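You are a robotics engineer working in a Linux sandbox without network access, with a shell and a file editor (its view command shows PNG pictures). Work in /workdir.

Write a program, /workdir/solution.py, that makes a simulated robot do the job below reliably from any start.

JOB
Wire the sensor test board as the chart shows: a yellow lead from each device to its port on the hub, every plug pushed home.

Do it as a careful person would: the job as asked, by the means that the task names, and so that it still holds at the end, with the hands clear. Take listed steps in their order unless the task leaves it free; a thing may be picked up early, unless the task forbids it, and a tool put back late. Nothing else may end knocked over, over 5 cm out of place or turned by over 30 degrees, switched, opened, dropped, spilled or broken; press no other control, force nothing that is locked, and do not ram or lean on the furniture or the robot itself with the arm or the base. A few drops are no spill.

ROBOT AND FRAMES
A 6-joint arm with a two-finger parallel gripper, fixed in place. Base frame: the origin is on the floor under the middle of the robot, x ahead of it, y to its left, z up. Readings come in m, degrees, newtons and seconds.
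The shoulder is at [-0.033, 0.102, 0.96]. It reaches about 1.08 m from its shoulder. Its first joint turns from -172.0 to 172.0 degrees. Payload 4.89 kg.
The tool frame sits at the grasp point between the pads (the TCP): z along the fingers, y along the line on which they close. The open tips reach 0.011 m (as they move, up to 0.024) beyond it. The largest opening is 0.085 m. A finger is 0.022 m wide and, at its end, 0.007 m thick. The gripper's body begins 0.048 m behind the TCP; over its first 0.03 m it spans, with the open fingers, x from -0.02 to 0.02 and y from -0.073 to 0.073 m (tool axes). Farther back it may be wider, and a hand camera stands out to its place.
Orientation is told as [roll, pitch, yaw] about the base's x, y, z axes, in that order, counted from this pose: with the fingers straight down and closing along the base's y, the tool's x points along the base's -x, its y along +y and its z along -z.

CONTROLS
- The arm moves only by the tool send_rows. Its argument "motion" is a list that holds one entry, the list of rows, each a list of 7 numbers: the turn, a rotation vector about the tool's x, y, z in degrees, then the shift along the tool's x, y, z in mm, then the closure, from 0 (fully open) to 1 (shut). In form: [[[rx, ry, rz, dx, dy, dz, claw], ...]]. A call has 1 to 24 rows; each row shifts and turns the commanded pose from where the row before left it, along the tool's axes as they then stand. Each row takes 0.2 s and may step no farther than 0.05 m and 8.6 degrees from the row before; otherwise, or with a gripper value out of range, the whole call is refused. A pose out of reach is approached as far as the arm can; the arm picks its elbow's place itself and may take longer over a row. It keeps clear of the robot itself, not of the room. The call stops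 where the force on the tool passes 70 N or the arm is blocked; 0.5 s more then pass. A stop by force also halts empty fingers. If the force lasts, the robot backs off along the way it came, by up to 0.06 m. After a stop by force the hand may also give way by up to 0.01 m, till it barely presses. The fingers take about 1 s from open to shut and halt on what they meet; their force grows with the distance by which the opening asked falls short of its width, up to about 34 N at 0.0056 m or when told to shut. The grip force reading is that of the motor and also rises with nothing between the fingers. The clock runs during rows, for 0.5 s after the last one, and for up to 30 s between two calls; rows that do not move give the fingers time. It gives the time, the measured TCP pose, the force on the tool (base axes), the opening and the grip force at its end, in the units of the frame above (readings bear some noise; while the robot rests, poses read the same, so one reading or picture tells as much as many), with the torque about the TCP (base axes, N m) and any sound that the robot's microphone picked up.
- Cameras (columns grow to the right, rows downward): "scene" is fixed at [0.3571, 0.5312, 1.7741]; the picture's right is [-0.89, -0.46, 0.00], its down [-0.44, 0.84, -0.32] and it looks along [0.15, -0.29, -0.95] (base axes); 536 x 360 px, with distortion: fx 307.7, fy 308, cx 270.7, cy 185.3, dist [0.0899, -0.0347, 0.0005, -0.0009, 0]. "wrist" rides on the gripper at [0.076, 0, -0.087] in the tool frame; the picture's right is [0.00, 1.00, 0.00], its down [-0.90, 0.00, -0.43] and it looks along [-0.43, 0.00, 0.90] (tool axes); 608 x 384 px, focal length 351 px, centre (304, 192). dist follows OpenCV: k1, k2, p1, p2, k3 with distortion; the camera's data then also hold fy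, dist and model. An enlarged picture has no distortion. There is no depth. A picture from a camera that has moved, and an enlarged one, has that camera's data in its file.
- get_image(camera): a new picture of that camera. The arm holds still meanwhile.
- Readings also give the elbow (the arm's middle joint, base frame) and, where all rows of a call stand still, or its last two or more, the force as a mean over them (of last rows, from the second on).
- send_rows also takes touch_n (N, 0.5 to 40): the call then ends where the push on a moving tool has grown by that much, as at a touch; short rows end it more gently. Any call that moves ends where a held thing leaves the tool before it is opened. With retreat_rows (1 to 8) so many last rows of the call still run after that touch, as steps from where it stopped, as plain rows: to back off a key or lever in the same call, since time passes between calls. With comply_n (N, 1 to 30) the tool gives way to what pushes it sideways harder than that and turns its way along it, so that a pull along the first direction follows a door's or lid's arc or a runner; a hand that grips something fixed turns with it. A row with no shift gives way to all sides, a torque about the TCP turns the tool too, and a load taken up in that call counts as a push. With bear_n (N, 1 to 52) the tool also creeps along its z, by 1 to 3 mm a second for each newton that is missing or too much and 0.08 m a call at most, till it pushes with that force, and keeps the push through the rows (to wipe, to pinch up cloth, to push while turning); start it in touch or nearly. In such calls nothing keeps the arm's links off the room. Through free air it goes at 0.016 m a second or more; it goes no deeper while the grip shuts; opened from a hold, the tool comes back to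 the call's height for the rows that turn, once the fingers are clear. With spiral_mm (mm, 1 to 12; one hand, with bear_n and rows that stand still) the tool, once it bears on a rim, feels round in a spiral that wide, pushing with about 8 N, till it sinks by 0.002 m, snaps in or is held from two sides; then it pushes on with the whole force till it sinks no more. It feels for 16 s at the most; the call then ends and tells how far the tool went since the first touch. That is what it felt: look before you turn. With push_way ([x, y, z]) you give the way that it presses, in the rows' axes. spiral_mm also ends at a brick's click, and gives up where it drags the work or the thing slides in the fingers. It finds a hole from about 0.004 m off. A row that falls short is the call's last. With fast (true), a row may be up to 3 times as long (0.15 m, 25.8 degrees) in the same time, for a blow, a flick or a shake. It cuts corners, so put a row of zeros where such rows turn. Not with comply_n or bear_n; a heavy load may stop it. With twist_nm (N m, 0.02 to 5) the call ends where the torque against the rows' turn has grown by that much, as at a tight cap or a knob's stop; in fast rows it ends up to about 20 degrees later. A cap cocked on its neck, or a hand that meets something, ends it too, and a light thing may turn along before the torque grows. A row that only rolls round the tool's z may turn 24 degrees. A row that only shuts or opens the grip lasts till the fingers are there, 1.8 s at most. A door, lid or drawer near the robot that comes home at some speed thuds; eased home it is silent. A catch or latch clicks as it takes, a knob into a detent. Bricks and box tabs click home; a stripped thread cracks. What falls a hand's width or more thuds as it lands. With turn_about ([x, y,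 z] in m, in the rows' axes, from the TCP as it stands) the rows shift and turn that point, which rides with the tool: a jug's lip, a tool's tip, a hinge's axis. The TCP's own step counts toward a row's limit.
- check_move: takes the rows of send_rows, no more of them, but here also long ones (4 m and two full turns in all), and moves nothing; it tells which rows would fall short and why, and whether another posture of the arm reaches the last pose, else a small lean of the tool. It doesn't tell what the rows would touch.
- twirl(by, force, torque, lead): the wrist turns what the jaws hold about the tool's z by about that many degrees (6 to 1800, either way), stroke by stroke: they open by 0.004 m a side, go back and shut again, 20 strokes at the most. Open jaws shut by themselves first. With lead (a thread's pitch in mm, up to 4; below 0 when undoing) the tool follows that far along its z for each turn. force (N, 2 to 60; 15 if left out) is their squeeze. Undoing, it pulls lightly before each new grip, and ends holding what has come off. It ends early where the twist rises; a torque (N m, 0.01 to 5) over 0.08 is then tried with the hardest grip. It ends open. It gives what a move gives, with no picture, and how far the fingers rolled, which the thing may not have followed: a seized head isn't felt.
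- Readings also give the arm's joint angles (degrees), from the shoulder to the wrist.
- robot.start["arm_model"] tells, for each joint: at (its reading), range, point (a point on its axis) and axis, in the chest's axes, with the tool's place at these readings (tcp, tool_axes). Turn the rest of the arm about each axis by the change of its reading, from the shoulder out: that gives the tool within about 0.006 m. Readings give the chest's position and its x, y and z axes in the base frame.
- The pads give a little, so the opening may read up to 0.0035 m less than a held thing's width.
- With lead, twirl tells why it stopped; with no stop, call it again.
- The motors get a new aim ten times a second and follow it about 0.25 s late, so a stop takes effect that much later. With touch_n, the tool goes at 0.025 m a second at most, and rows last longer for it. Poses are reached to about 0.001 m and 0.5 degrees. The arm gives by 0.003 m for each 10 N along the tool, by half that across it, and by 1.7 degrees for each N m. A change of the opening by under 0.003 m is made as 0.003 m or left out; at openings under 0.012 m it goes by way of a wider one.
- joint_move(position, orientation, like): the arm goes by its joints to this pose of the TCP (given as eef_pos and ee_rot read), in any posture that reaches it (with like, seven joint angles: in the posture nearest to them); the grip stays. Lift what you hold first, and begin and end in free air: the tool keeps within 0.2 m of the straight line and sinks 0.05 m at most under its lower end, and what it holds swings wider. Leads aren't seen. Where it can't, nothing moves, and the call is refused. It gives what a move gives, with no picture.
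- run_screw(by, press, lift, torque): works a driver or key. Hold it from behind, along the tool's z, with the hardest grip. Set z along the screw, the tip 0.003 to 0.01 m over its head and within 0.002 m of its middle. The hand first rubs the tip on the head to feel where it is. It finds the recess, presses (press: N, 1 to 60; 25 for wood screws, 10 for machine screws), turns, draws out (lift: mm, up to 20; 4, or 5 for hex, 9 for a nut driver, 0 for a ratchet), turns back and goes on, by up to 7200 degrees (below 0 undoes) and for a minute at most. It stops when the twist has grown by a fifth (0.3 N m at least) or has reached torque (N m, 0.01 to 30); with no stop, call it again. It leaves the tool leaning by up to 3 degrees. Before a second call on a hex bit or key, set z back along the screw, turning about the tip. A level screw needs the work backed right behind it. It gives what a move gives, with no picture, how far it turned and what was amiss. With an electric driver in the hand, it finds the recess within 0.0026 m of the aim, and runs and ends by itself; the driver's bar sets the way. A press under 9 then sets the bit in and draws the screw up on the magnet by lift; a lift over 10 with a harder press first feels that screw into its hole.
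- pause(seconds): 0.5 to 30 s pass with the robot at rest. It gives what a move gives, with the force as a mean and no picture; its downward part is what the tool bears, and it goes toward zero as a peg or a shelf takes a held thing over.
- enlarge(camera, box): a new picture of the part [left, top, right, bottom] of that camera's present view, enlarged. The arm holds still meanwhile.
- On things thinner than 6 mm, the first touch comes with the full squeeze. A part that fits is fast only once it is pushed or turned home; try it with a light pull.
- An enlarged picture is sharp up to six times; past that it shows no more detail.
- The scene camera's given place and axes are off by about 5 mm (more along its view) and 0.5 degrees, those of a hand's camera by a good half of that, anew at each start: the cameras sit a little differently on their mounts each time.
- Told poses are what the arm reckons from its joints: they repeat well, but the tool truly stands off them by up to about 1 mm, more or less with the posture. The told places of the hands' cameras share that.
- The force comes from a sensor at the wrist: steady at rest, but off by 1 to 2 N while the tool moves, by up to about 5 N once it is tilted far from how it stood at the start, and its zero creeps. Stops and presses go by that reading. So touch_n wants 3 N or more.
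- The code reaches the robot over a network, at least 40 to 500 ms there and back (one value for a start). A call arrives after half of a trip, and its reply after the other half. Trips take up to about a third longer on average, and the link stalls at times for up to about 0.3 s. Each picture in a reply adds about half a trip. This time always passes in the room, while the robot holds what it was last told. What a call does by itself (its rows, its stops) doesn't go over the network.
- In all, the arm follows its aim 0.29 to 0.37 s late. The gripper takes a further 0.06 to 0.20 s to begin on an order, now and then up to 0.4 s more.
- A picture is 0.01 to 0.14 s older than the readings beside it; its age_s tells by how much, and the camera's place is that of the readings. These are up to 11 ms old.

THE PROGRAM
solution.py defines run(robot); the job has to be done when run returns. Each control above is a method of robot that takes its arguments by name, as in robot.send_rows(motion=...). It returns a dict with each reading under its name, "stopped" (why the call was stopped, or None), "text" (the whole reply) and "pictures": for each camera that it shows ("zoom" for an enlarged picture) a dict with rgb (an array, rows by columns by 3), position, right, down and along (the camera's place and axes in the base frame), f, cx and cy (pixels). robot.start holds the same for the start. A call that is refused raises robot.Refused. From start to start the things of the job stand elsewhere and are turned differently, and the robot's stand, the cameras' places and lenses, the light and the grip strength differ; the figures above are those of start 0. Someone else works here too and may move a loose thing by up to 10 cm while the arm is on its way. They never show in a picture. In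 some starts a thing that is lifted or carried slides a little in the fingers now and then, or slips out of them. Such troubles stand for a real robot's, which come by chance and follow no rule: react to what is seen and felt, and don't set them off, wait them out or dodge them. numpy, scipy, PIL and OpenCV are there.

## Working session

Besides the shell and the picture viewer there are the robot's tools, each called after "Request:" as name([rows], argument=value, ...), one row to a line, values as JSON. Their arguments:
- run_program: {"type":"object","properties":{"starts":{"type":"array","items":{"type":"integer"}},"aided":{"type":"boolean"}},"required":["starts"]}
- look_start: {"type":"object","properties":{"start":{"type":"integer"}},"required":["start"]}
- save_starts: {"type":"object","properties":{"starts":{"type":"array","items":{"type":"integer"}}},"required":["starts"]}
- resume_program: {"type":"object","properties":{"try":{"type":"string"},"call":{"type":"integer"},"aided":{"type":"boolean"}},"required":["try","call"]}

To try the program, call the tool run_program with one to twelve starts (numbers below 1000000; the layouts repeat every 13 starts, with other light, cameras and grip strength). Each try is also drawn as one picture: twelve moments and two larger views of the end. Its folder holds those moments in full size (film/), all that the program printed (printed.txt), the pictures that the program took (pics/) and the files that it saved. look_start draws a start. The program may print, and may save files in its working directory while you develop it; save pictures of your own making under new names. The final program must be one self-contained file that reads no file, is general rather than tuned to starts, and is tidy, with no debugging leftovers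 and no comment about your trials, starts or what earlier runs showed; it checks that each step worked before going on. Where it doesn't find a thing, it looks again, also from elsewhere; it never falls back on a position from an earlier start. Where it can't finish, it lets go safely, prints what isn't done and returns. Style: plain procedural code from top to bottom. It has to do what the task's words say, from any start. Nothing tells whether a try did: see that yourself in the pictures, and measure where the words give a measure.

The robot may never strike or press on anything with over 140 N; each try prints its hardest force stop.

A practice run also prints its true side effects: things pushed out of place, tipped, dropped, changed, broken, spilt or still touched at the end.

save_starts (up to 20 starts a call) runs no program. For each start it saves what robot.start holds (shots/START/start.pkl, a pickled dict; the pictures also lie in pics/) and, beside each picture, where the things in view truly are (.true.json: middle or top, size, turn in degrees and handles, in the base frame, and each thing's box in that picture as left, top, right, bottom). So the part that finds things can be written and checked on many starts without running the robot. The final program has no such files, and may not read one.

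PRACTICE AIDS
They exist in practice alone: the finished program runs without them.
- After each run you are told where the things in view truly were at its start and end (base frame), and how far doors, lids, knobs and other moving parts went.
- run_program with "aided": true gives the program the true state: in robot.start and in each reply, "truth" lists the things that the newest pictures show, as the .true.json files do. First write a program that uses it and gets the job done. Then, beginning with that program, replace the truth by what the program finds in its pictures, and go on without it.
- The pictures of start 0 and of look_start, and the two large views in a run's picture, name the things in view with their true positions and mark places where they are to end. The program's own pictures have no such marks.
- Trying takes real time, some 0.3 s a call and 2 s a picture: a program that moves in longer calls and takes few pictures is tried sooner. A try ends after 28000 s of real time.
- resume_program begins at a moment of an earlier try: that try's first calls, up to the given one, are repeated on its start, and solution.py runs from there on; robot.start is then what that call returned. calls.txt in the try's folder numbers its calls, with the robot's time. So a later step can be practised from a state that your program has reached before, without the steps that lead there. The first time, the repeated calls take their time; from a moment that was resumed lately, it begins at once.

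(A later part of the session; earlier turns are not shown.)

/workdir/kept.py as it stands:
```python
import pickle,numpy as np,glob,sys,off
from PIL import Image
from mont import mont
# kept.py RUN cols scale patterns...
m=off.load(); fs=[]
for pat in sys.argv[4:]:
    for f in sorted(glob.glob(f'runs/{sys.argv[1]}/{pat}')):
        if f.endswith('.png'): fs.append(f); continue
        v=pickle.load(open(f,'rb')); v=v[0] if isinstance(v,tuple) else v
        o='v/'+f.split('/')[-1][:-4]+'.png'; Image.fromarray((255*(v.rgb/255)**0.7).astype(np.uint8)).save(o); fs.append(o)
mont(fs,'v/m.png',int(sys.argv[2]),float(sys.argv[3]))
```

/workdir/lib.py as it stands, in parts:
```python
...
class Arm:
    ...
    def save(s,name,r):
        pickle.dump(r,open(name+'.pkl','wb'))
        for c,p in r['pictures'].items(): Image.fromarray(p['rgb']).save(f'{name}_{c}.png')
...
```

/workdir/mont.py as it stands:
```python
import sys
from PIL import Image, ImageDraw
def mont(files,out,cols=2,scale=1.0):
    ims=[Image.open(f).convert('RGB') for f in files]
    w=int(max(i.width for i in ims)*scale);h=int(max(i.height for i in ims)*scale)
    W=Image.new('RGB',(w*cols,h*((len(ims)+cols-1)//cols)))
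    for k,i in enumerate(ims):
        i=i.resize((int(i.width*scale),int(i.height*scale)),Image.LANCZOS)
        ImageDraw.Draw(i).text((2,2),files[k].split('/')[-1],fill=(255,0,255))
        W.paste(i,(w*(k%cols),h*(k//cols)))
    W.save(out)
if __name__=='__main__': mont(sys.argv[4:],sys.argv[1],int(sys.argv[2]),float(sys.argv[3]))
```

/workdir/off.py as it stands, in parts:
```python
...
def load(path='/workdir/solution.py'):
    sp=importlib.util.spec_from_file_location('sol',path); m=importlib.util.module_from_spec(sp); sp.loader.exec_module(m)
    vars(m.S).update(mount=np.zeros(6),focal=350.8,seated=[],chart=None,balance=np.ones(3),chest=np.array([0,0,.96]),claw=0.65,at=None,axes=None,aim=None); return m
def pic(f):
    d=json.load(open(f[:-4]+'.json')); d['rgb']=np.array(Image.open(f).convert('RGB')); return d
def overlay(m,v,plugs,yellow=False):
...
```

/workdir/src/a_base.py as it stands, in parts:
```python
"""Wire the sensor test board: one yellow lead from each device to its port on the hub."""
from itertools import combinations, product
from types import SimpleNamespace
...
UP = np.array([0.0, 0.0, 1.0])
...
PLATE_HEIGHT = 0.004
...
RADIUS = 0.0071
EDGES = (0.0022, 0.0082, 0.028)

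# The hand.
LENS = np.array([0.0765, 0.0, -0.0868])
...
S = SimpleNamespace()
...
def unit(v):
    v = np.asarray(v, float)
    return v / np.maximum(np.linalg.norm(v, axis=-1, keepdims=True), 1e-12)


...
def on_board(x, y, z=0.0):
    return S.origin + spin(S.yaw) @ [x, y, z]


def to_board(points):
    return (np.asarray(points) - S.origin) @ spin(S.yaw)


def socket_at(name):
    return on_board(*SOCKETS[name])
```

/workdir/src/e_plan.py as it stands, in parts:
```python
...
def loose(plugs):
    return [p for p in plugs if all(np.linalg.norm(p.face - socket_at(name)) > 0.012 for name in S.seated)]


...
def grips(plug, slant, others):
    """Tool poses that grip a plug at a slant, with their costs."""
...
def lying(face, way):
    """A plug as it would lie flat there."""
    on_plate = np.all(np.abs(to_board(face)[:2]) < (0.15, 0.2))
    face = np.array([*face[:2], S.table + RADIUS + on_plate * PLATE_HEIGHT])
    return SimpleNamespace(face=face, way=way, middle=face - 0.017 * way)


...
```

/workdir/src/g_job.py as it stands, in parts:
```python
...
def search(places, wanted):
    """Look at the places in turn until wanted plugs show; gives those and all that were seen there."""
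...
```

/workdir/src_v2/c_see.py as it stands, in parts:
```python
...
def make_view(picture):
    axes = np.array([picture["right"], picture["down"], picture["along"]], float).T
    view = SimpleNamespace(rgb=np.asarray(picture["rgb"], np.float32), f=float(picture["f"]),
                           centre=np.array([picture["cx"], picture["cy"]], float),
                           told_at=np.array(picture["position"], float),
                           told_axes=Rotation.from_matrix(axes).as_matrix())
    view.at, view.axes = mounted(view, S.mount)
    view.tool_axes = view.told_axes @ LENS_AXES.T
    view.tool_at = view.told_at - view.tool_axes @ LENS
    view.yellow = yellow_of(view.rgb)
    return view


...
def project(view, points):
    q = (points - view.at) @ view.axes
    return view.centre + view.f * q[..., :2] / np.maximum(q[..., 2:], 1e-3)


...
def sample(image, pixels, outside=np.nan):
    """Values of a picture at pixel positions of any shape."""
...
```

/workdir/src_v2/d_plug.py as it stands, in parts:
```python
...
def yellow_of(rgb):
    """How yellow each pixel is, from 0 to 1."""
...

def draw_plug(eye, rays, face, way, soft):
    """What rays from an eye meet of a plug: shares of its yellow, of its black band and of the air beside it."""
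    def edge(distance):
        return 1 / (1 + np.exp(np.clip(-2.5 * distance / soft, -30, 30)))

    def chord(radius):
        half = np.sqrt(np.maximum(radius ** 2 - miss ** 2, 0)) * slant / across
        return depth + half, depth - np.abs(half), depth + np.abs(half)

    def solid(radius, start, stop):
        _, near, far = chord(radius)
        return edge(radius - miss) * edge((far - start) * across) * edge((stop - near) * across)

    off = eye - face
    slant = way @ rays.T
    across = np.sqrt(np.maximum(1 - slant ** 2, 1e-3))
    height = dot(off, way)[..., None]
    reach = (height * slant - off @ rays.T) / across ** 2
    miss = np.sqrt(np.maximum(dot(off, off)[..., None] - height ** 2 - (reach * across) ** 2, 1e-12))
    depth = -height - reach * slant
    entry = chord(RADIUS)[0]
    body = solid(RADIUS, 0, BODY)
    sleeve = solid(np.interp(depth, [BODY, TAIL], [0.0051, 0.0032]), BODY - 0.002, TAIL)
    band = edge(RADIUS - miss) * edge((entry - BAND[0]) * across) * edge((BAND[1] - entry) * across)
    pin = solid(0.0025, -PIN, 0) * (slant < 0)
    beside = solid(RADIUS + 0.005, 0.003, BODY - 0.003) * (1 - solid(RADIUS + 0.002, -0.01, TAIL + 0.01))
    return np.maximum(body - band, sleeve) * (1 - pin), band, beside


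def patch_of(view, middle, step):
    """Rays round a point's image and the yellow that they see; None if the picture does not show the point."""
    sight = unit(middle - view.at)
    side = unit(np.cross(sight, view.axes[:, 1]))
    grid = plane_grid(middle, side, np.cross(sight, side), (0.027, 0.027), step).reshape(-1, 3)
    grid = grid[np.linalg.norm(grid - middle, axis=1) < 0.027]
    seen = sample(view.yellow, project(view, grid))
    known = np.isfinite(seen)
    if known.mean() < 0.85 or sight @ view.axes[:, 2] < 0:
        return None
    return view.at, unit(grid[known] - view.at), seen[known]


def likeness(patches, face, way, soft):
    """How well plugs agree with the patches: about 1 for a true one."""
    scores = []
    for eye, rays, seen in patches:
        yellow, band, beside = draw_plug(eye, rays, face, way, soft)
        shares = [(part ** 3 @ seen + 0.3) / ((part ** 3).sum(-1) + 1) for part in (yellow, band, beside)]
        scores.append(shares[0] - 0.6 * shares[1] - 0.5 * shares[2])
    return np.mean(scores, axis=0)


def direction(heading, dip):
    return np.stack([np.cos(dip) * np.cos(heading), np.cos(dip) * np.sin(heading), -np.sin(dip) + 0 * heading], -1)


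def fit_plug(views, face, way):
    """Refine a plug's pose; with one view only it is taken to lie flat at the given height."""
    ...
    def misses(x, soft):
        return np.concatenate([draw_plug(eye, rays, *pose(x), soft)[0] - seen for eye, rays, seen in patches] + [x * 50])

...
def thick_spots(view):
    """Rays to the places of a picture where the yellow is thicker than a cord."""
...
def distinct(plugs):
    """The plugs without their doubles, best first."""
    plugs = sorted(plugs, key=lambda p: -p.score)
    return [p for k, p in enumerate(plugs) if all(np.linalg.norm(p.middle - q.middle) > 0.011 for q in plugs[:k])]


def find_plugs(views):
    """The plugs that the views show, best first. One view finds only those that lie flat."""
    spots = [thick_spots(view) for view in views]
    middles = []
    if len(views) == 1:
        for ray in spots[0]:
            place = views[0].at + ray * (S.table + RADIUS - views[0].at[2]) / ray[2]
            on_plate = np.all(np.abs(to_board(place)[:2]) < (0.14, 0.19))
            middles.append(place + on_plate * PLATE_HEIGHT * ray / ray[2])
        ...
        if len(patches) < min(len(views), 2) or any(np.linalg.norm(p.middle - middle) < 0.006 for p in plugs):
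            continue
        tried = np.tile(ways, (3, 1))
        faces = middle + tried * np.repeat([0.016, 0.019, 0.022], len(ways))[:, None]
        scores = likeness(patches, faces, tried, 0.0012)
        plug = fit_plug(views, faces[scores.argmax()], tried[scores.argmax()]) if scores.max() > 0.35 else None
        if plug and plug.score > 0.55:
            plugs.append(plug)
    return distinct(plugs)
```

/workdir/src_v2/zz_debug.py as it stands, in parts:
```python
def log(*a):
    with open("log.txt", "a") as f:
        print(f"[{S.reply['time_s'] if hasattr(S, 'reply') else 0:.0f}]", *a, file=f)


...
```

View /workdir/v/m.png

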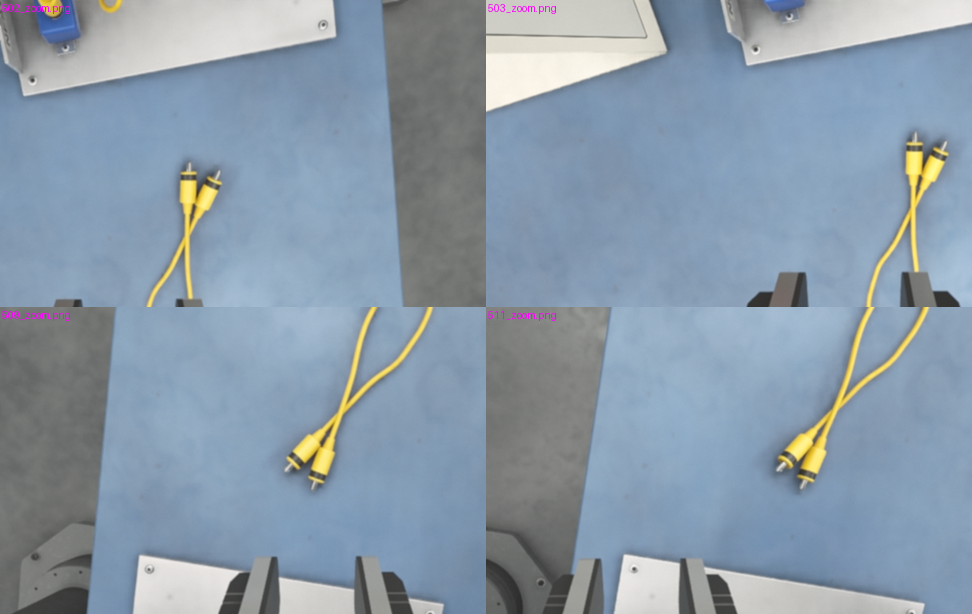

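```bash
cd /workdir && grep -E 'check' runs/023_start7/log.txt | grep -v recheck | cut -c1-330; awk -F'[][]' '$2>=1260 && $2<=1335' runs/023_start7/log.txt | cut -c1-130 | head -30; python3 kept.py 023_start7 3 0.8 's079*' 's088*' 's09*done*' 's119*' 's128*' 's132*'
```

```text
[889] check [1, 'BELT', 8, 'GATE', 5, 'NEST B', 7, 'READY', 2, 'CLAMP', 3, 'NEST A'] [[9.0, 9.0, 0.0, 8.0, 9.0, 6.0, 8.0, 9.0, 9.0, 9.0, 8.0, 9.0], [9.0, 8.0, 0.0, 9.0, 9.0, 5.0, 9.0, 9.0, 9.0, 9.0, 3.0, 0.0], [9.0, 9.0, 0.0, 9.0, 9.0, 6.0, 9.0, 6.0, 8.0, 9.0, 9.0, 9.0]]
[1206] check [1, 'BELT', 5, 'NEST B', 7, 'READY', 2, 'CLAMP', 3, 'NEST A', 8, 'GATE', 6, 'AIR'] [[9.0, 9.0, 4.0, 4.0, 8.0, 9.0, 9.0, 9.0, 8.0, 9.0, 9.0, 9.0, 8.0, 9.0], [9.0, 8.0, 8.0, 3.0, 8.0, 9.0, 9.0, 9.0, 6.0, 2.0, 9.0, 8.0, 9.0, 9.0], [9.0, 9.0, 7.0, 7.0, 9.0, 5.0, 9.0, 9.0, 9.0, 9.0, 9.0, 9.0, 9.0, 9.0]]
[2085] check [1, 'BELT', 7, 'READY', 2, 'CLAMP', 3, 'NEST A', 8, 'GATE', 6, 'AIR', 5] [[9.0, 9.0, 9.0, 9.0, 9.0, 9.0, 9.0, 9.0, 9.0, 9.0, 9.0, 9.0, 9.0], [9.0, 8.0, 7.0, 9.0, 9.0, 9.0, 7.0, 0.0, 9.0, 8.0, 9.0, 9.0, 9.0], [9.0, 9.0, 9.0, 5.0, 9.0, 9.0, 9.0, 9.0, 9.0, 9.0, 9.0, 9.0, 8.0]]
[1263] STOPPED stopped in row 11: the force on the tool changed by as much as was ask [1.0, -0.4, -2.9]
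[1269] STOPPED stopped in row 16: the force on the tool changed by as much as was ask [0.6, 0.0, -3.4]
[1274] STOPPED stopped in row 11: the force on the tool changed by as much as was ask [1.5, -1.1, -3.9]
[1277] TROUBLE the lead is caught
[1288] ===== NEST B
[1298] found [(1, 21, -3, -36, 0, 0.91)]
[1298] landing 3.18 [-0.022  0.316 -0.031]
[1310] found [(1, 21, -3, -36, 0, 0.97)]
[1310] grip slant 30 [144.  60.   0.] [ 0.008  0.209 -0.031] [ 0.81 -0.58 -0.  ]
[1314] recheck (0.97, array([ 0. , -0.5,  0. ]))
[1315] recheck (0.91, array([-0.6, -3. ,  0. ]))
[1318] closed 0.014 27.8 [-0.8, 3.4, 3.7]
[1324] HEARD thud, thud
[1324] STOPPED stopped in row 3: the held thing left the tool; the commanded pose is  [-0.5, 0.6, -0.9]
[1324] TROUBLE the plug slipped out of the fingers
[1330] ===== NEST B
```

View /workdir/v/m.png

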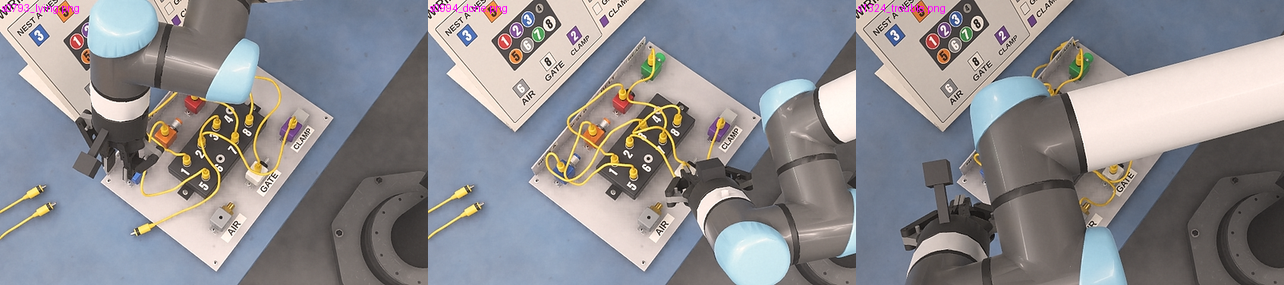

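```bash
cd /workdir && cat > t1.py <<'E'
import off,pickle,glob,numpy as np
from PIL import Image
from mont import mont
m=off.load(); vars(m.S).update(pickle.load(open('runs/023_start7/S1206.pkl','rb')))
fs=[]
for f in sorted(glob.glob('runs/023_start7/k1[12]*check.pkl')):
    v=pickle.load(open(f,'rb')); u,w=m.project(v,m.socket_at('NEST B')+0.015*m.UP).astype(int)
    for im in (v.rgb, np.dstack([v.yellow*255]*3)):
        o=f'v/c{len(fs)}.png'; Image.fromarray(im[max(w-40,0):w+40,u-40:u+40].astype(np.uint8)).resize((240,240),Image.BICUBIC).save(o); fs.append(o)
    print(v.rgb[w,u],m.S.balance)
mont(fs,'v/m.png',6,1)
E
python3 t1.py
```

```text
[235. 197.  81.] [0.9892079 1.0006858 1.01033  ]
[214. 176.  71.] [0.9892079 1.0006858 1.01033  ]
[220. 173.  42.] [0.9892079 1.0006858 1.01033  ]
```

View /workdir/v/m.png

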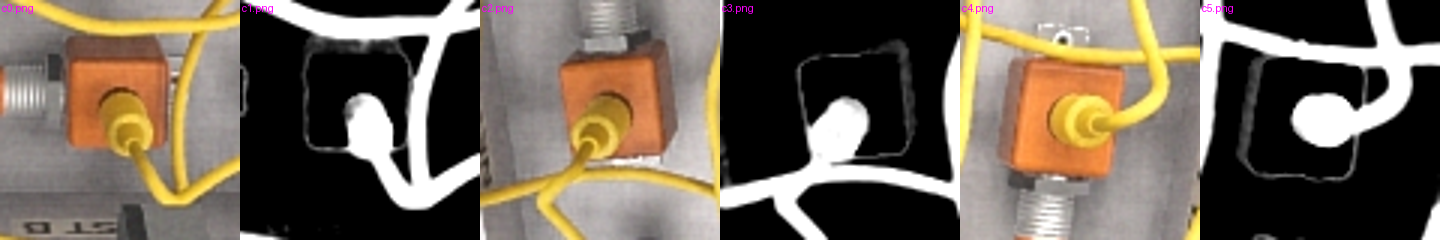

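```bash
cd /workdir && python3 - <<'E'
p='src/d_plug.py'; s=open(p).read()
a=s.index('def find_plugs')
s=s[:a]+'''def best_plug(views, middle, ways, asides):
    """The plug that fits best about a point, out of the given ways and shifts to the side; None if none does."""
    patches = [p for p in (patch_of(view, middle, 0.0016) for view in views) if p]
    if len(patches) < min(len(views), 2):
        return None
    faces = np.concatenate([middle + ahead * ways + aside * np.cross(UP, ways)
                            for ahead in (0.016, 0.019, 0.022) for aside in asides])
    ways = np.resize(ways, faces.shape)
    scores = likeness(patches, faces, ways, 0.0012)
    plug = fit_plug(views, faces[scores.argmax()], ways[scores.argmax()]) if scores.max() > 0.35 else None
    return plug if plug and plug.score > 0.55 else None


def find_plugs(views):
    """The plugs that the views show, best first. One view finds only those that lie flat."""
    spots = [thick_spots(view) for view in views]
    headings = [np.linspace(0, 2 * np.pi, int(24 * np.cos(dip)) + 1, endpoint=False) for dip in DIPS]
    any_way = np.concatenate([direction(heading, dip) for heading, dip in zip(headings, DIPS)])
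    plugs = []
    for (one, rays), (other, other_rays) in combinations(zip(views, spots), 2):
        for a, b in product(rays, other_rays):
            (s, t), *_ = np.linalg.lstsq(np.array([a, -b]).T, other.at - one.at, rcond=None)
            p, q = one.at + s * a, other.at + t * b
            if np.linalg.norm(p - q) < 0.006 and -0.005 < p[2] - S.table < 0.16 and all(
                    np.linalg.norm(plug.middle - p) > 0.006 for plug in plugs):
                plugs += filter(None, [best_plug(views, (p + q) / 2, any_way, [0])])
    flat = direction(np.radians(np.arange(0, 360, 15)), 0)
    for ray in spots[0]:
        place = views[0].at + ray * (S.table + RADIUS - views[0].at[2]) / ray[2]
        place += np.all(np.abs(to_board(place)[:2]) < (0.14, 0.19)) * PLATE_HEIGHT * ray / ray[2]
        # Plugs that touch make one spot between them, so the places round it are tried too.
        for shift in [0 * UP, *0.008 * flat[::4]]:
            if all(np.linalg.norm(plug.middle - place) > 0.008 or plug.score < 0.88 for plug in plugs):
                plugs += filter(None, [best_plug(views, place + shift, flat, [-0.002, 0.002])])
    plugs = distinct(plugs)
    for plug, other in permutations(plugs, 2):
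        plug.score += 0.08 * (np.linalg.norm(plug.middle - other.middle) < 0.021 and other.score > 0.7)
    return plugs


'''
open(p,'w').write(s)
p='src/a_base.py'; s=open(p).read()
s=s.replace("combinations, product","combinations, permutations, product").replace("EDGES = (0.0022, 0.0082, 0.028)\n","EDGES = (0.0022, 0.0082, 0.028)\nDIPS = np.radians([-50, -25, 0, 25, 50, 70, 89])\n")
open(p,'w').write(s)
E
python3 build.py z_main.py; cat off.py; cat runs/023_start6/pics/502_zoom.json | head -c 600; cat > t2.py <<'E'
import off,pickle,glob,json,time,numpy as np
from PIL import Image
m=off.load(); vars(m.S).update(pickle.load(open('runs/023_start6/S0785.pkl','rb')))
def V(n,run='023_start6'):
    j=json.load(open(f'runs/{run}/pics/{n}_zoom.json')); j['rgb']=np.array(Image.open(f'runs/{run}/pics/{n}_zoom.png').convert('RGB')); return m.make_view(j)
for ns in ([502],[503],[509,511],[521,523],[525,527]):
    try: vs=[V(n) for n in ns]
    except Exception as e: print(ns,e); continue
    t=time.time(); ps=m.find_plugs(vs)
    print(ns,round(time.time()-t,1),[(*np.round(m.to_board(p.face)*1000).astype(int).tolist(),round(np.degrees(np.arctan2(p.way[1],p.way[0]))),round(p.score,2)) for p in m.loose(ps)])
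E
python3 t2.py; ls runs/023_start6/pics | grep -E '^5[1-4].*png' | tr '\n' ' '
```

```text
import json,pickle,numpy as np,importlib.util,cv2
from PIL import Image
def load(path='/workdir/solution.py'):
    sp=importlib.util.spec_from_file_location('sol',path); m=importlib.util.module_from_spec(sp); sp.loader.exec_module(m)
    vars(m.S).update(mount=np.zeros(6),focal=350.8,seated=[],chart=None,balance=np.ones(3),chest=np.array([0,0,.96]),claw=0.65,at=None,axes=None,aim=None); return m
def pic(f):
    d=json.load(open(f[:-4]+'.json')); d['rgb']=np.array(Image.open(f).convert('RGB')); return d
def overlay(m,v,plugs,yellow=False):
    im=v.rgb.astype(np.uint8).copy()
    if yellow: im=np.repeat((m.yellow_of(v.rgb)*255).astype(np.uint8)[...,None],3,2)
    uv=np.indices(im.shape[:2])[::-1].reshape(2,-1).T+0.5; rays=m.sight_line(v,uv)
    for p in plugs:
        c=m.project(v,p.middle); near=np.linalg.norm(uv-c,axis=1)<v.f*0.035/np.linalg.norm(p.middle-v.at)
        if not near.any(): continue
        P=np.zeros(len(uv)); P[near]=m.draw_plug(v.at,rays[near],p.face,p.way,0.0002)[0]
        cs,_=cv2.findContours((P.reshape(im.shape[:2])>0.5).astype(np.uint8),cv2.RETR_LIST,cv2.CHAIN_APPROX_NONE)
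        cv2.drawContours(im,cs,-1,(255,0,0),1); cv2.putText(im,'%.2f'%p.score,(int(c[0])+8,int(c[1])-8),0,0.4,(255,0,255),1)
    return im
{"position": [0.6063, 0.4682, 1.1612], "right": [-0.9848, 0.174, -0.0014], "down": [0.1706, 0.9672, 0.1883], "along": [0.0341, 0.1852, -0.9821], "f": 558.3, "cx": 170.3, "cy": 305.6, "age_s": 0.05}[502] 1.2 [(3, 279, -31, -100, 0.73), (-17, 315, -31, 145, 0.64)]
[503] 1.2 [(3, 279, -31, -100, 0.75)]
[509, 511] 3.7 []
[521, 523] 0.0 []
[525, 527] [Errno 2] No such file or directory: 'runs/023_start6/pics/527_zoom.json'
511_zoom.png 513_zoom.png 515_zoom.png 519_zoom.png 521_zoom.png 523_zoom.png 525_zoom.png 528_zoom.png 530_zoom.png 532_zoom.png 534_zoom.png 537_zoom.png 539_zoom.png 542_zoom.png 544_zoom.png 547_zoom.png 549_zoom.png 
```

```bash
cd /workdir && cat >> t2.py <<'E'
from mont import mont
fs=[]
for n in (502,509,511):
    v=V(n); ps=m.find_plugs([v]); print(n,len(m.thick_spots(v)),[(*np.round(m.to_board(p.face)*1000).astype(int).tolist(),round(np.degrees(np.arctan2(p.way[1],p.way[0]))),round(p.score,2)) for p in m.loose(ps)])
    u,w=m.project(v,m.on_board(-0.005,0.295,-0.031)).astype(int)
    for y in (0,1):
        o=f'v/c{len(fs)}.png'; Image.fromarray(off.overlay(m,v,ps,y)[w-50:w+50,u-50:u+50]).resize((240,240),Image.BICUBIC).save(o); fs.append(o)
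mont(fs,'v/m.png',6,1)
E
python3 t2.py | tail -3
```

```text
502 4 [(3, 279, -31, -100, 0.73), (-17, 315, -31, 145, 0.64)]
509 2 [(-18, 290, -31, -124, 0.71)]
511 3 [(-22, 312, -31, 154, 0.62), (18, 293, -31, -20, 0.56)]
```

View /workdir/v/m.png

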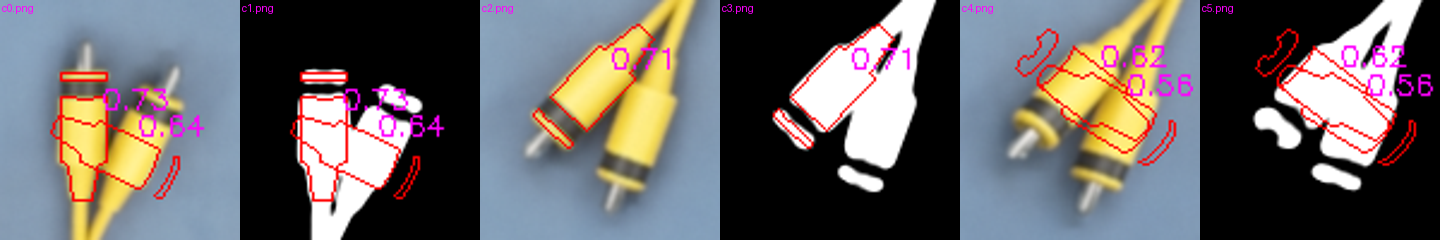

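```bash
cd /workdir && python3 - <<'E'
p='src/d_plug.py'; s=open(p).read()
s=s.replace('''def draw_plug(''','''def black_of(rgb, yellow):
    """How black each pixel is against the yellow near it, from 0 to 1."""
    light = cv2.GaussianBlur(rgb, (0, 0), 0.5).max(2)
    nearby = cv2.GaussianBlur(light * yellow, (0, 0), 10) / (cv2.GaussianBlur(yellow, (0, 0), 10) + 1e-3)
    return np.clip((0.62 - light / (nearby + 1)) / 0.16, 0, 1).astype(np.float32)


def draw_plug(''',1)
s=s.replace('''"""Rays round a point's image and the yellow that they see; None if the picture does not show the point."""''','''"""Rays round a point's image and the yellow and black that they see; None if the picture does not show it."""''')
s=s.replace("    return view.at, unit(grid[known] - view.at), seen[known]","    return view.at, unit(grid[known] - view.at), seen[known], sample(view.black, project(view, grid[known]), 0)")
s=s.replace('''    for eye, rays, seen in patches:
        yellow, band, beside = draw_plug(eye, rays, face, way, soft)
        shares = [(part ** 3 @ seen + 0.3) / ((part ** 3).sum(-1) + 1) for part in (yellow, band, beside)]
        scores.append(shares[0] - 0.6 * shares[1] - 0.5 * shares[2])
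''','''    for eye, rays, seen, black in patches:
        yellow, band, beside = (part ** 3 for part in draw_plug(eye, rays, face, way, soft))
        shares = [(part @ colour + 0.3) / (part.sum(-1) + 1)
                  for part, colour in ((yellow, seen), (band, seen), (band, 1 - black), (beside, seen))]
        scores.append(shares[0] - 0.4 * shares[1] - 0.3 * shares[2] - 0.4 * shares[3])
''')
s=s.replace("for eye, rays, seen in patches] + [x * 50]","for eye, rays, seen, _ in patches] + [x * 50]")
s=s.replace('''    plugs = distinct(plugs)
    for plug, other in permutations(plugs, 2):
        plug.score += 0.08 * (np.linalg.norm(plug.middle - other.middle) < 0.021 and other.score > 0.7)
    return plugs
''','''    return distinct(plugs)
''')
open(p,'w').write(s)
p='src/c_see.py'; s=open(p).read()
s=s.replace("    view.yellow = yellow_of(view.rgb)\n","    view.yellow = yellow_of(view.rgb)\n    view.black = black_of(view.rgb, view.yellow)\n")
open(p,'w').write(s)
p='src/a_base.py'; s=open(p).read()
s=s.replace("combinations, permutations, product","combinations, product")
open(p,'w').write(s)
E
python3 build.py z_main.py; sed -i 's/for y in (0,1):/v.yellow=v.black; m.yellow_of0=m.yellow_of\n    for y in (0,1):/; s/off.overlay(m,v,ps,y)\[/(np.dstack([v.black*255]*3).astype(np.uint8) if y else off.overlay(m,v,ps,0))[/' t2.py; python3 t2.py
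```

```text
[502] 0.7 [(3, 279, -31, -100, 0.73), (-18, 290, -31, -125, 0.68)]
[503] 0.6 [(3, 279, -31, -100, 0.74), (-18, 290, -31, -125, 0.67)]
[509, 511] 2.6 [(-18, 290, -28, -125, 0.59), (5, 281, -31, -81, 0.56)]
[521, 523] 0.0 []
[525, 527] [Errno 2] No such file or directory: 'runs/023_start6/pics/527_zoom.json'
502 4 [(3, 279, -31, -100, 0.73), (-18, 290, -31, -125, 0.68)]
509 2 [(-18, 290, -31, -124, 0.7)]
511 3 [(3, 279, -31, -100, 0.71), (-17, 290, -31, -122, 0.6)]
```

View /workdir/v/m.png

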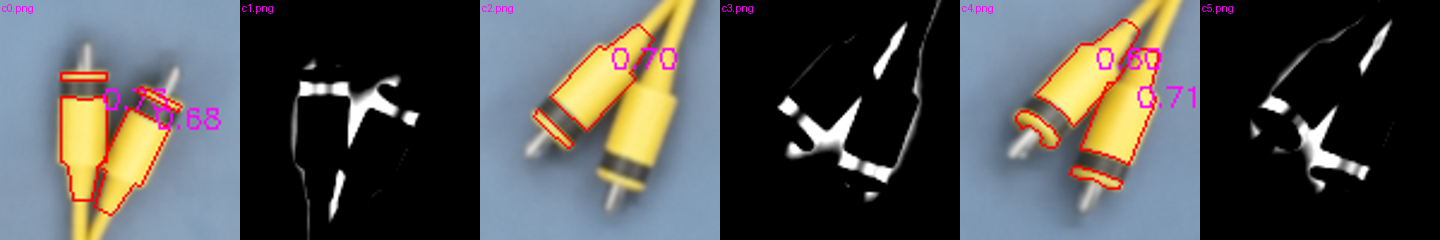

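```bash
cd /workdir && cat > t3.py <<'E'
import off,pickle,glob,json,time,re,sys,numpy as np
from PIL import Image
m=off.load()
def pics(run):
    d=f'runs/{run}'
    ts=[float(l.split()[1]) for l in open(d+'/calls.txt') if 'enlarge' in l]
    ps=sorted((f for f in glob.glob(d+'/pics/*zoom.png')),key=lambda f:int(f.split('/')[-1].split('_')[0]))
    return list(zip(ts,ps))
def terms(vs,p):
    out=[]
    for v in vs:
        pa=m.patch_of(v,p.middle,0.0007)
        if not pa: continue
        eye,rays,seen,black=pa
        y,b,be=(x**3 for x in m.draw_plug(eye,rays,p.face,p.way,0.0006))
        out.append([(a@c+.3)/(a.sum()+1) for a,c in ((y,seen),(b,seen),(b,1-black),(be,seen))])
    return np.round(np.mean(out,0),2)
if __name__=='__main__':
  for run,tmax in (('023_start6',812),('023_start7',400),('023_start8',300),('022_start3',900)):
    P=pics(run); dumps=sorted(glob.glob(f'runs/{run}/S0*.pkl'))
    L=[l for l in open(f'runs/{run}/log.txt') if re.search(r'\] (found|side)',l)]
    L=[l for l in L if float(l[1:l.index(']')])<=tmax]
    for l in (L[1:4]+L[-4:]):
        t=float(l[1:l.index(']')])
        vars(m.S).update(pickle.load(open([d for d in dumps if int(d[-8:-4])<=t+1][-1],'rb')))
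        fs=[f for tt,f in P if tt<=t+0.6][-2:]
        vs=[m.make_view(off.pic(f)) for f in fs]
        if 'side' in l: vs=vs[:1]
        ps=m.loose(m.find_plugs(vs))
        print(run[-6:],int(t),len(vs),[(*np.round(m.to_board(p.face)*100).astype(int).tolist(),round(p.score,2),terms(vs,p).tolist()) for p in ps[:3]])
E
python3 t3.py
```

```text
start6 43 1 [(-6, 24, -3, 0.85, [0.99, 0.22, 0.17, 0.0]), (-9, 25, -3, 0.84, [0.99, 0.24, 0.16, 0.0]), (0, 29, -3, 0.82, [0.99, 0.25, 0.23, 0.0])]
start6 49 2 [(13, 29, -3, 0.97, [0.99, 0.02, 0.05, 0.0]), (9, 29, -3, 0.96, [0.99, 0.02, 0.06, 0.0]), (3, 30, -3, 0.95, [0.99, 0.03, 0.08, 0.0])]
start6 96 2 [(6, 32, -3, 0.84, [0.99, 0.22, 0.22, 0.0]), (17, 26, -3, 0.84, [0.98, 0.23, 0.19, 0.0]), (21, 25, -3, 0.83, [0.99, 0.26, 0.18, 0.0])]
start6 792 1 [(-1, 4, -3, 0.61, [0.85, 0.02, 0.0, 0.58]), (-1, 27, -3, 0.59, [0.95, 0.44, 0.28, 0.26]), (0, 5, -3, 0.55, [0.82, 0.13, 0.64, 0.07])]
start6 800 1 []
start6 807 2 [(-2, 29, -3, 0.59, [0.96, 0.26, 0.41, 0.36]), (1, 28, -3, 0.56, [0.95, 0.31, 0.38, 0.39])]
start6 812 2 [(0, 28, -3, 0.69, [0.99, 0.24, 0.25, 0.32]), (-2, 29, -3, 0.64, [0.99, 0.31, 0.25, 0.37])]
start7 44 1 [(10, 22, -3, 0.88, [0.98, 0.12, 0.2, 0.0]), (5, 27, -3, 0.88, [0.98, 0.14, 0.16, 0.0]), (14, 22, -3, 0.87, [0.98, 0.12, 0.21, 0.0])]
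start7 51 2 [(-5, 28, -3, 0.94, [0.98, 0.01, 0.12, 0.0]), (-9, 29, -3, 0.93, [0.98, 0.01, 0.13, 0.0])]
start7 130 2 [(14, 22, -3, 0.88, [0.96, 0.12, 0.11, 0.0]), (5, 27, -3, 0.86, [0.98, 0.14, 0.22, 0.0]), (1, 29, -3, 0.81, [0.98, 0.15, 0.27, 0.06])]
start7 248 2 [(-4, -24, -3, 0.89, [0.99, 0.16, 0.1, 0.0]), (10, -31, -3, 0.89, [0.99, 0.17, 0.08, 0.0]), (12, -22, -3, 0.89, [0.98, 0.18, 0.08, 0.0])]
start7 287 1 [(5, 27, -3, 0.89, [0.99, 0.14, 0.13, 0.0]), (10, 22, -3, 0.89, [0.98, 0.12, 0.15, 0.0]), (1, 30, -3, 0.89, [0.98, 0.14, 0.14, 0.0])]
start7 294 2 [(14, 22, -3, 0.94, [0.98, 0.01, 0.12, 0.0]), (10, 22, -3, 0.94, [0.98, 0.01, 0.14, 0.0])]
start7 346 2 [(-5, 34, -3, 0.86, [0.97, 0.08, 0.29, 0.0]), (1, 30, -3, 0.84, [0.97, 0.12, 0.27, 0.0]), (4, 28, -3, 0.84, [0.97, 0.14, 0.27, 0.0])]
start8 48 1 [(-12, -24, -3, 0.93, [0.99, 0.11, 0.08, 0.0]), (-8, -24, -3, 0.93, [0.99, 0.12, 0.07, 0.0]), (-1, -28, -3, 0.92, [0.99, 0.13, 0.07, 0.0])]
start8 56 2 [(-1, 24, -3, 0.96, [0.97, 0.01, 0.04, 0.0]), (3, 22, -3, 0.96, [0.97, 0.01, 0.04, 0.0])]
start8 110 2 [(-3, 32, -3, 0.91, [0.99, 0.09, 0.12, 0.0]), (12, 24, -3, 0.91, [0.98, 0.12, 0.08, 0.0]), (-10, 23, -3, 0.91, [0.99, 0.12, 0.11, 0.0])]
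start8 164 2 [(3, -29, -3, 0.98, [0.98, 0.01, 0.0, 0.0]), (-1, -28, -3, 0.97, [0.98, 0.01, 0.01, 0.0])]
start8 222 2 [(20, -24, -3, 0.92, [0.99, 0.11, 0.06, 0.0]), (-8, -24, -3, 0.92, [0.99, 0.12, 0.07, 0.0]), (-1, -32, -3, 0.92, [0.99, 0.09, 0.11, 0.0])]
start8 266 1 [(-10, 23, -3, 0.93, [0.99, 0.09, 0.07, 0.0]), (-14, 23, -3, 0.93, [0.99, 0.1, 0.08, 0.0]), (9, 25, -3, 0.92, [0.99, 0.11, 0.09, 0.0])]
start8 273 2 [(-14, 23, -3, 0.96, [0.98, 0.01, 0.06, 0.0]), (-10, 23, -3, 0.96, [0.98, 0.01, 0.05, 0.0])]
start3 41 1 [(9, 22, -3, 0.89, [0.99, 0.14, 0.13, 0.0]), (13, 22, -3, 0.89, [0.99, 0.14, 0.15, 0.0]), (1, 27, -3, 0.83, [0.99, 0.17, 0.32, 0.0])]
start3 47 2 [(-7, 25, -3, 0.95, [0.98, 0.01, 0.1, 0.0]), (-10, 23, -3, 0.94, [0.98, 0.01, 0.1, 0.0])]
start3 92 2 [(4, 28, -3, 0.89, [0.99, 0.14, 0.11, 0.0]), (1, 27, -3, 0.88, [0.99, 0.15, 0.13, 0.0]), (-11, 28, -3, 0.87, [0.99, 0.11, 0.24, 0.0])]
start3 862 2 []
start3 871 2 [(8, 10, -2, 0.68, [0.97, 0.54, 0.22, 0.03])]
start3 884 2 [(8, 10, -2, 0.79, [0.96, 0.13, 0.17, 0.16]), (3, 6, 3, 0.63, [0.84, 0.13, 0.07, 0.34])]
start3 893 2 [(8, 10, -3, 0.96, [0.98, 0.03, 0.01, 0.01])]
```

```bash
cd /workdir && python3 - <<'E'
p='src/d_plug.py'; s=open(p).read()
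s=s.replace("scores.append(shares[0] - 0.4 * shares[1] - 0.3 * shares[2] - 0.4 * shares[3])","scores.append(2 * shares[0] - 1 - 0.3 * shares[1] - 0.3 * shares[2] - 0.25 * shares[3])")
s=s.replace("if scores.max() > 0.35 else None","if scores.max() > 0.25 else None")
open(p,'w').write(s)
E
python3 build.py z_main.py; cat > t4.py <<'E'
import off,pickle,glob,numpy as np
m=off.load()
for run,f,port,side in (('023_start7','S0667.pkl',3,1),('023_start8','S0508.pkl',2,-1)):
    vars(m.S).update(pickle.load(open(f'runs/{run}/{f}','rb'))); m.S.seated.append(port)
    print(run,m.S.origin, 'headings 0..180*side by 15')
    for y in (0.17,0.2,0.23):
        for x in (-0.09,-0.03,0.03,0.09):
            row=''
            for h in range(0,181,15):
                p=m.lying(m.on_board(x,side*y),m.direction(np.radians(h*side),0))
                c=[s for s in (30,35,40,45,52) if np.isfinite(m.grips(p,s,[])[2].min())]
                row+=' %2s'%(c[0] if c else '..')
            print('%5.2f %4.2f'%(x,y),row,' d=%.2f'%np.linalg.norm((m.on_board(x,side*y)-m.socket_at(port))[:2]))
E
python3 t4.py
```

```text
023_start7 [0.50395961 0.3107381  0.77824633] headings 0..180*side by 15
-0.09 0.17  30 30 .. .. .. .. .. .. .. 52 40 30 30  d=0.22
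-0.03 0.17  30 35 .. 40 45 .. .. .. .. 45 45 45 35  d=0.20
 0.03 0.17  30 45 .. 52 .. .. .. .. .. .. 52 52 52  d=0.19
 0.09 0.17  .. .. .. .. .. .. .. .. .. .. .. .. ..  d=0.20
-0.09 0.20  30 30 35 40 35 40 45 45 52 35 30 30 30  d=0.25
-0.03 0.20  30 35 .. 45 45 45 .. .. .. 45 45 40 30  d=0.23
 0.03 0.20  35 45 .. 52 52 .. .. 45 45 45 52 52 40  d=0.22
 0.09 0.20  35 45 .. 52 .. .. .. .. .. .. .. .. ..  d=0.23
-0.09 0.23  30 30 35 .. 35 40 52 40 40 30 30 30 30  d=0.28
-0.03 0.23  30 35 35 35 45 45 45 40 35 40 40 30 30  d=0.26
 0.03 0.23  35 35 45 52 52 52 45 45 52 52 52 52 40  d=0.25
 0.09 0.23  35 45 .. 52 52 52 52 .. .. 52 .. .. ..  d=0.26
023_start8 [0.50528343 0.16040921 0.77851196] headings 0..180*side by 15
-0.09 0.17  .. .. .. .. .. .. .. .. .. .. .. .. 30  d=0.22
-0.03 0.17  .. .. .. .. .. .. .. 52 52 52 52 .. 45  d=0.20
 0.03 0.17  .. .. 52 45 .. 45 45 .. .. .. .. .. ..  d=0.19
 0.09 0.17  .. .. .. .. .. .. .. .. .. .. .. .. ..  d=0.20
-0.09 0.20  .. .. .. .. .. .. 40 .. 52 40 35 30 30  d=0.25
-0.03 0.20  .. .. .. .. 45 45 .. 52 45 45 .. 45 30  d=0.23
 0.03 0.20  .. .. .. 45 45 .. .. .. .. .. .. 52 35  d=0.22
 0.09 0.20  35 .. .. .. .. .. .. .. .. .. .. .. ..  d=0.23
-0.09 0.23  .. .. .. .. .. 52 52 40 35 30 35 30 30  d=0.28
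-0.03 0.23  .. .. .. 52 52 45 45 40 40 40 45 30 30  d=0.26
 0.03 0.23  .. .. .. 40 35 40 45 45 .. .. .. 52 30  d=0.25
 0.09 0.23  35 35 35 35 .. 52 .. .. .. 52 .. .. 40  d=0.26
```

```bash
cd /workdir && awk -F'[][]' '$2>=1085 && $2<=1150' runs/023_start7/log.txt | cut -c1-110; python3 kept.py 023_start7 3 0.7 'k1098*' 'k110[0-9]*' 'k112*' 'k113*'
```

```text
[1087] pushed [ 1.7 -0.5  2.7] snap
[1093] regrip 0.014 [0.0, -2.8, 1.0]
[1095] HEARD pop
[1095] pulled pop 
[1095] insert 6 0.83 [50.  0.  0.]
[1098] hold [-6.7 -1.   0. ] [-0.51  0.48  0.03]
[1100] hole 0.93 [ 0.2 -0.2  0. ]
[1106] swept 0.012 [1.  0.2 2.7]
[1109] touch [ 0.8 -0.6  9.2] 
[1115] SPIRAL [-0.7 -2.9  8.7] stopped in row 3: it sank and bears again, or is h 
[1117] insert 6 1.14 [130.   0.   0.]
[1121] hold [-0.2  0.   0. ] [-0.97  0.66 -0.07]
[1123] hole 0.45 [-0.4 -0.6  0. ]
[1129] swept 0.012 [ 1.6 -1.6  3.5]
[1132] touch [ 1.9 -0.9  8.2] 
[1143] SPIRAL [ 2.5 -2.8  3.8] stopped in row 3: it sank and bears again, or is h snap
```

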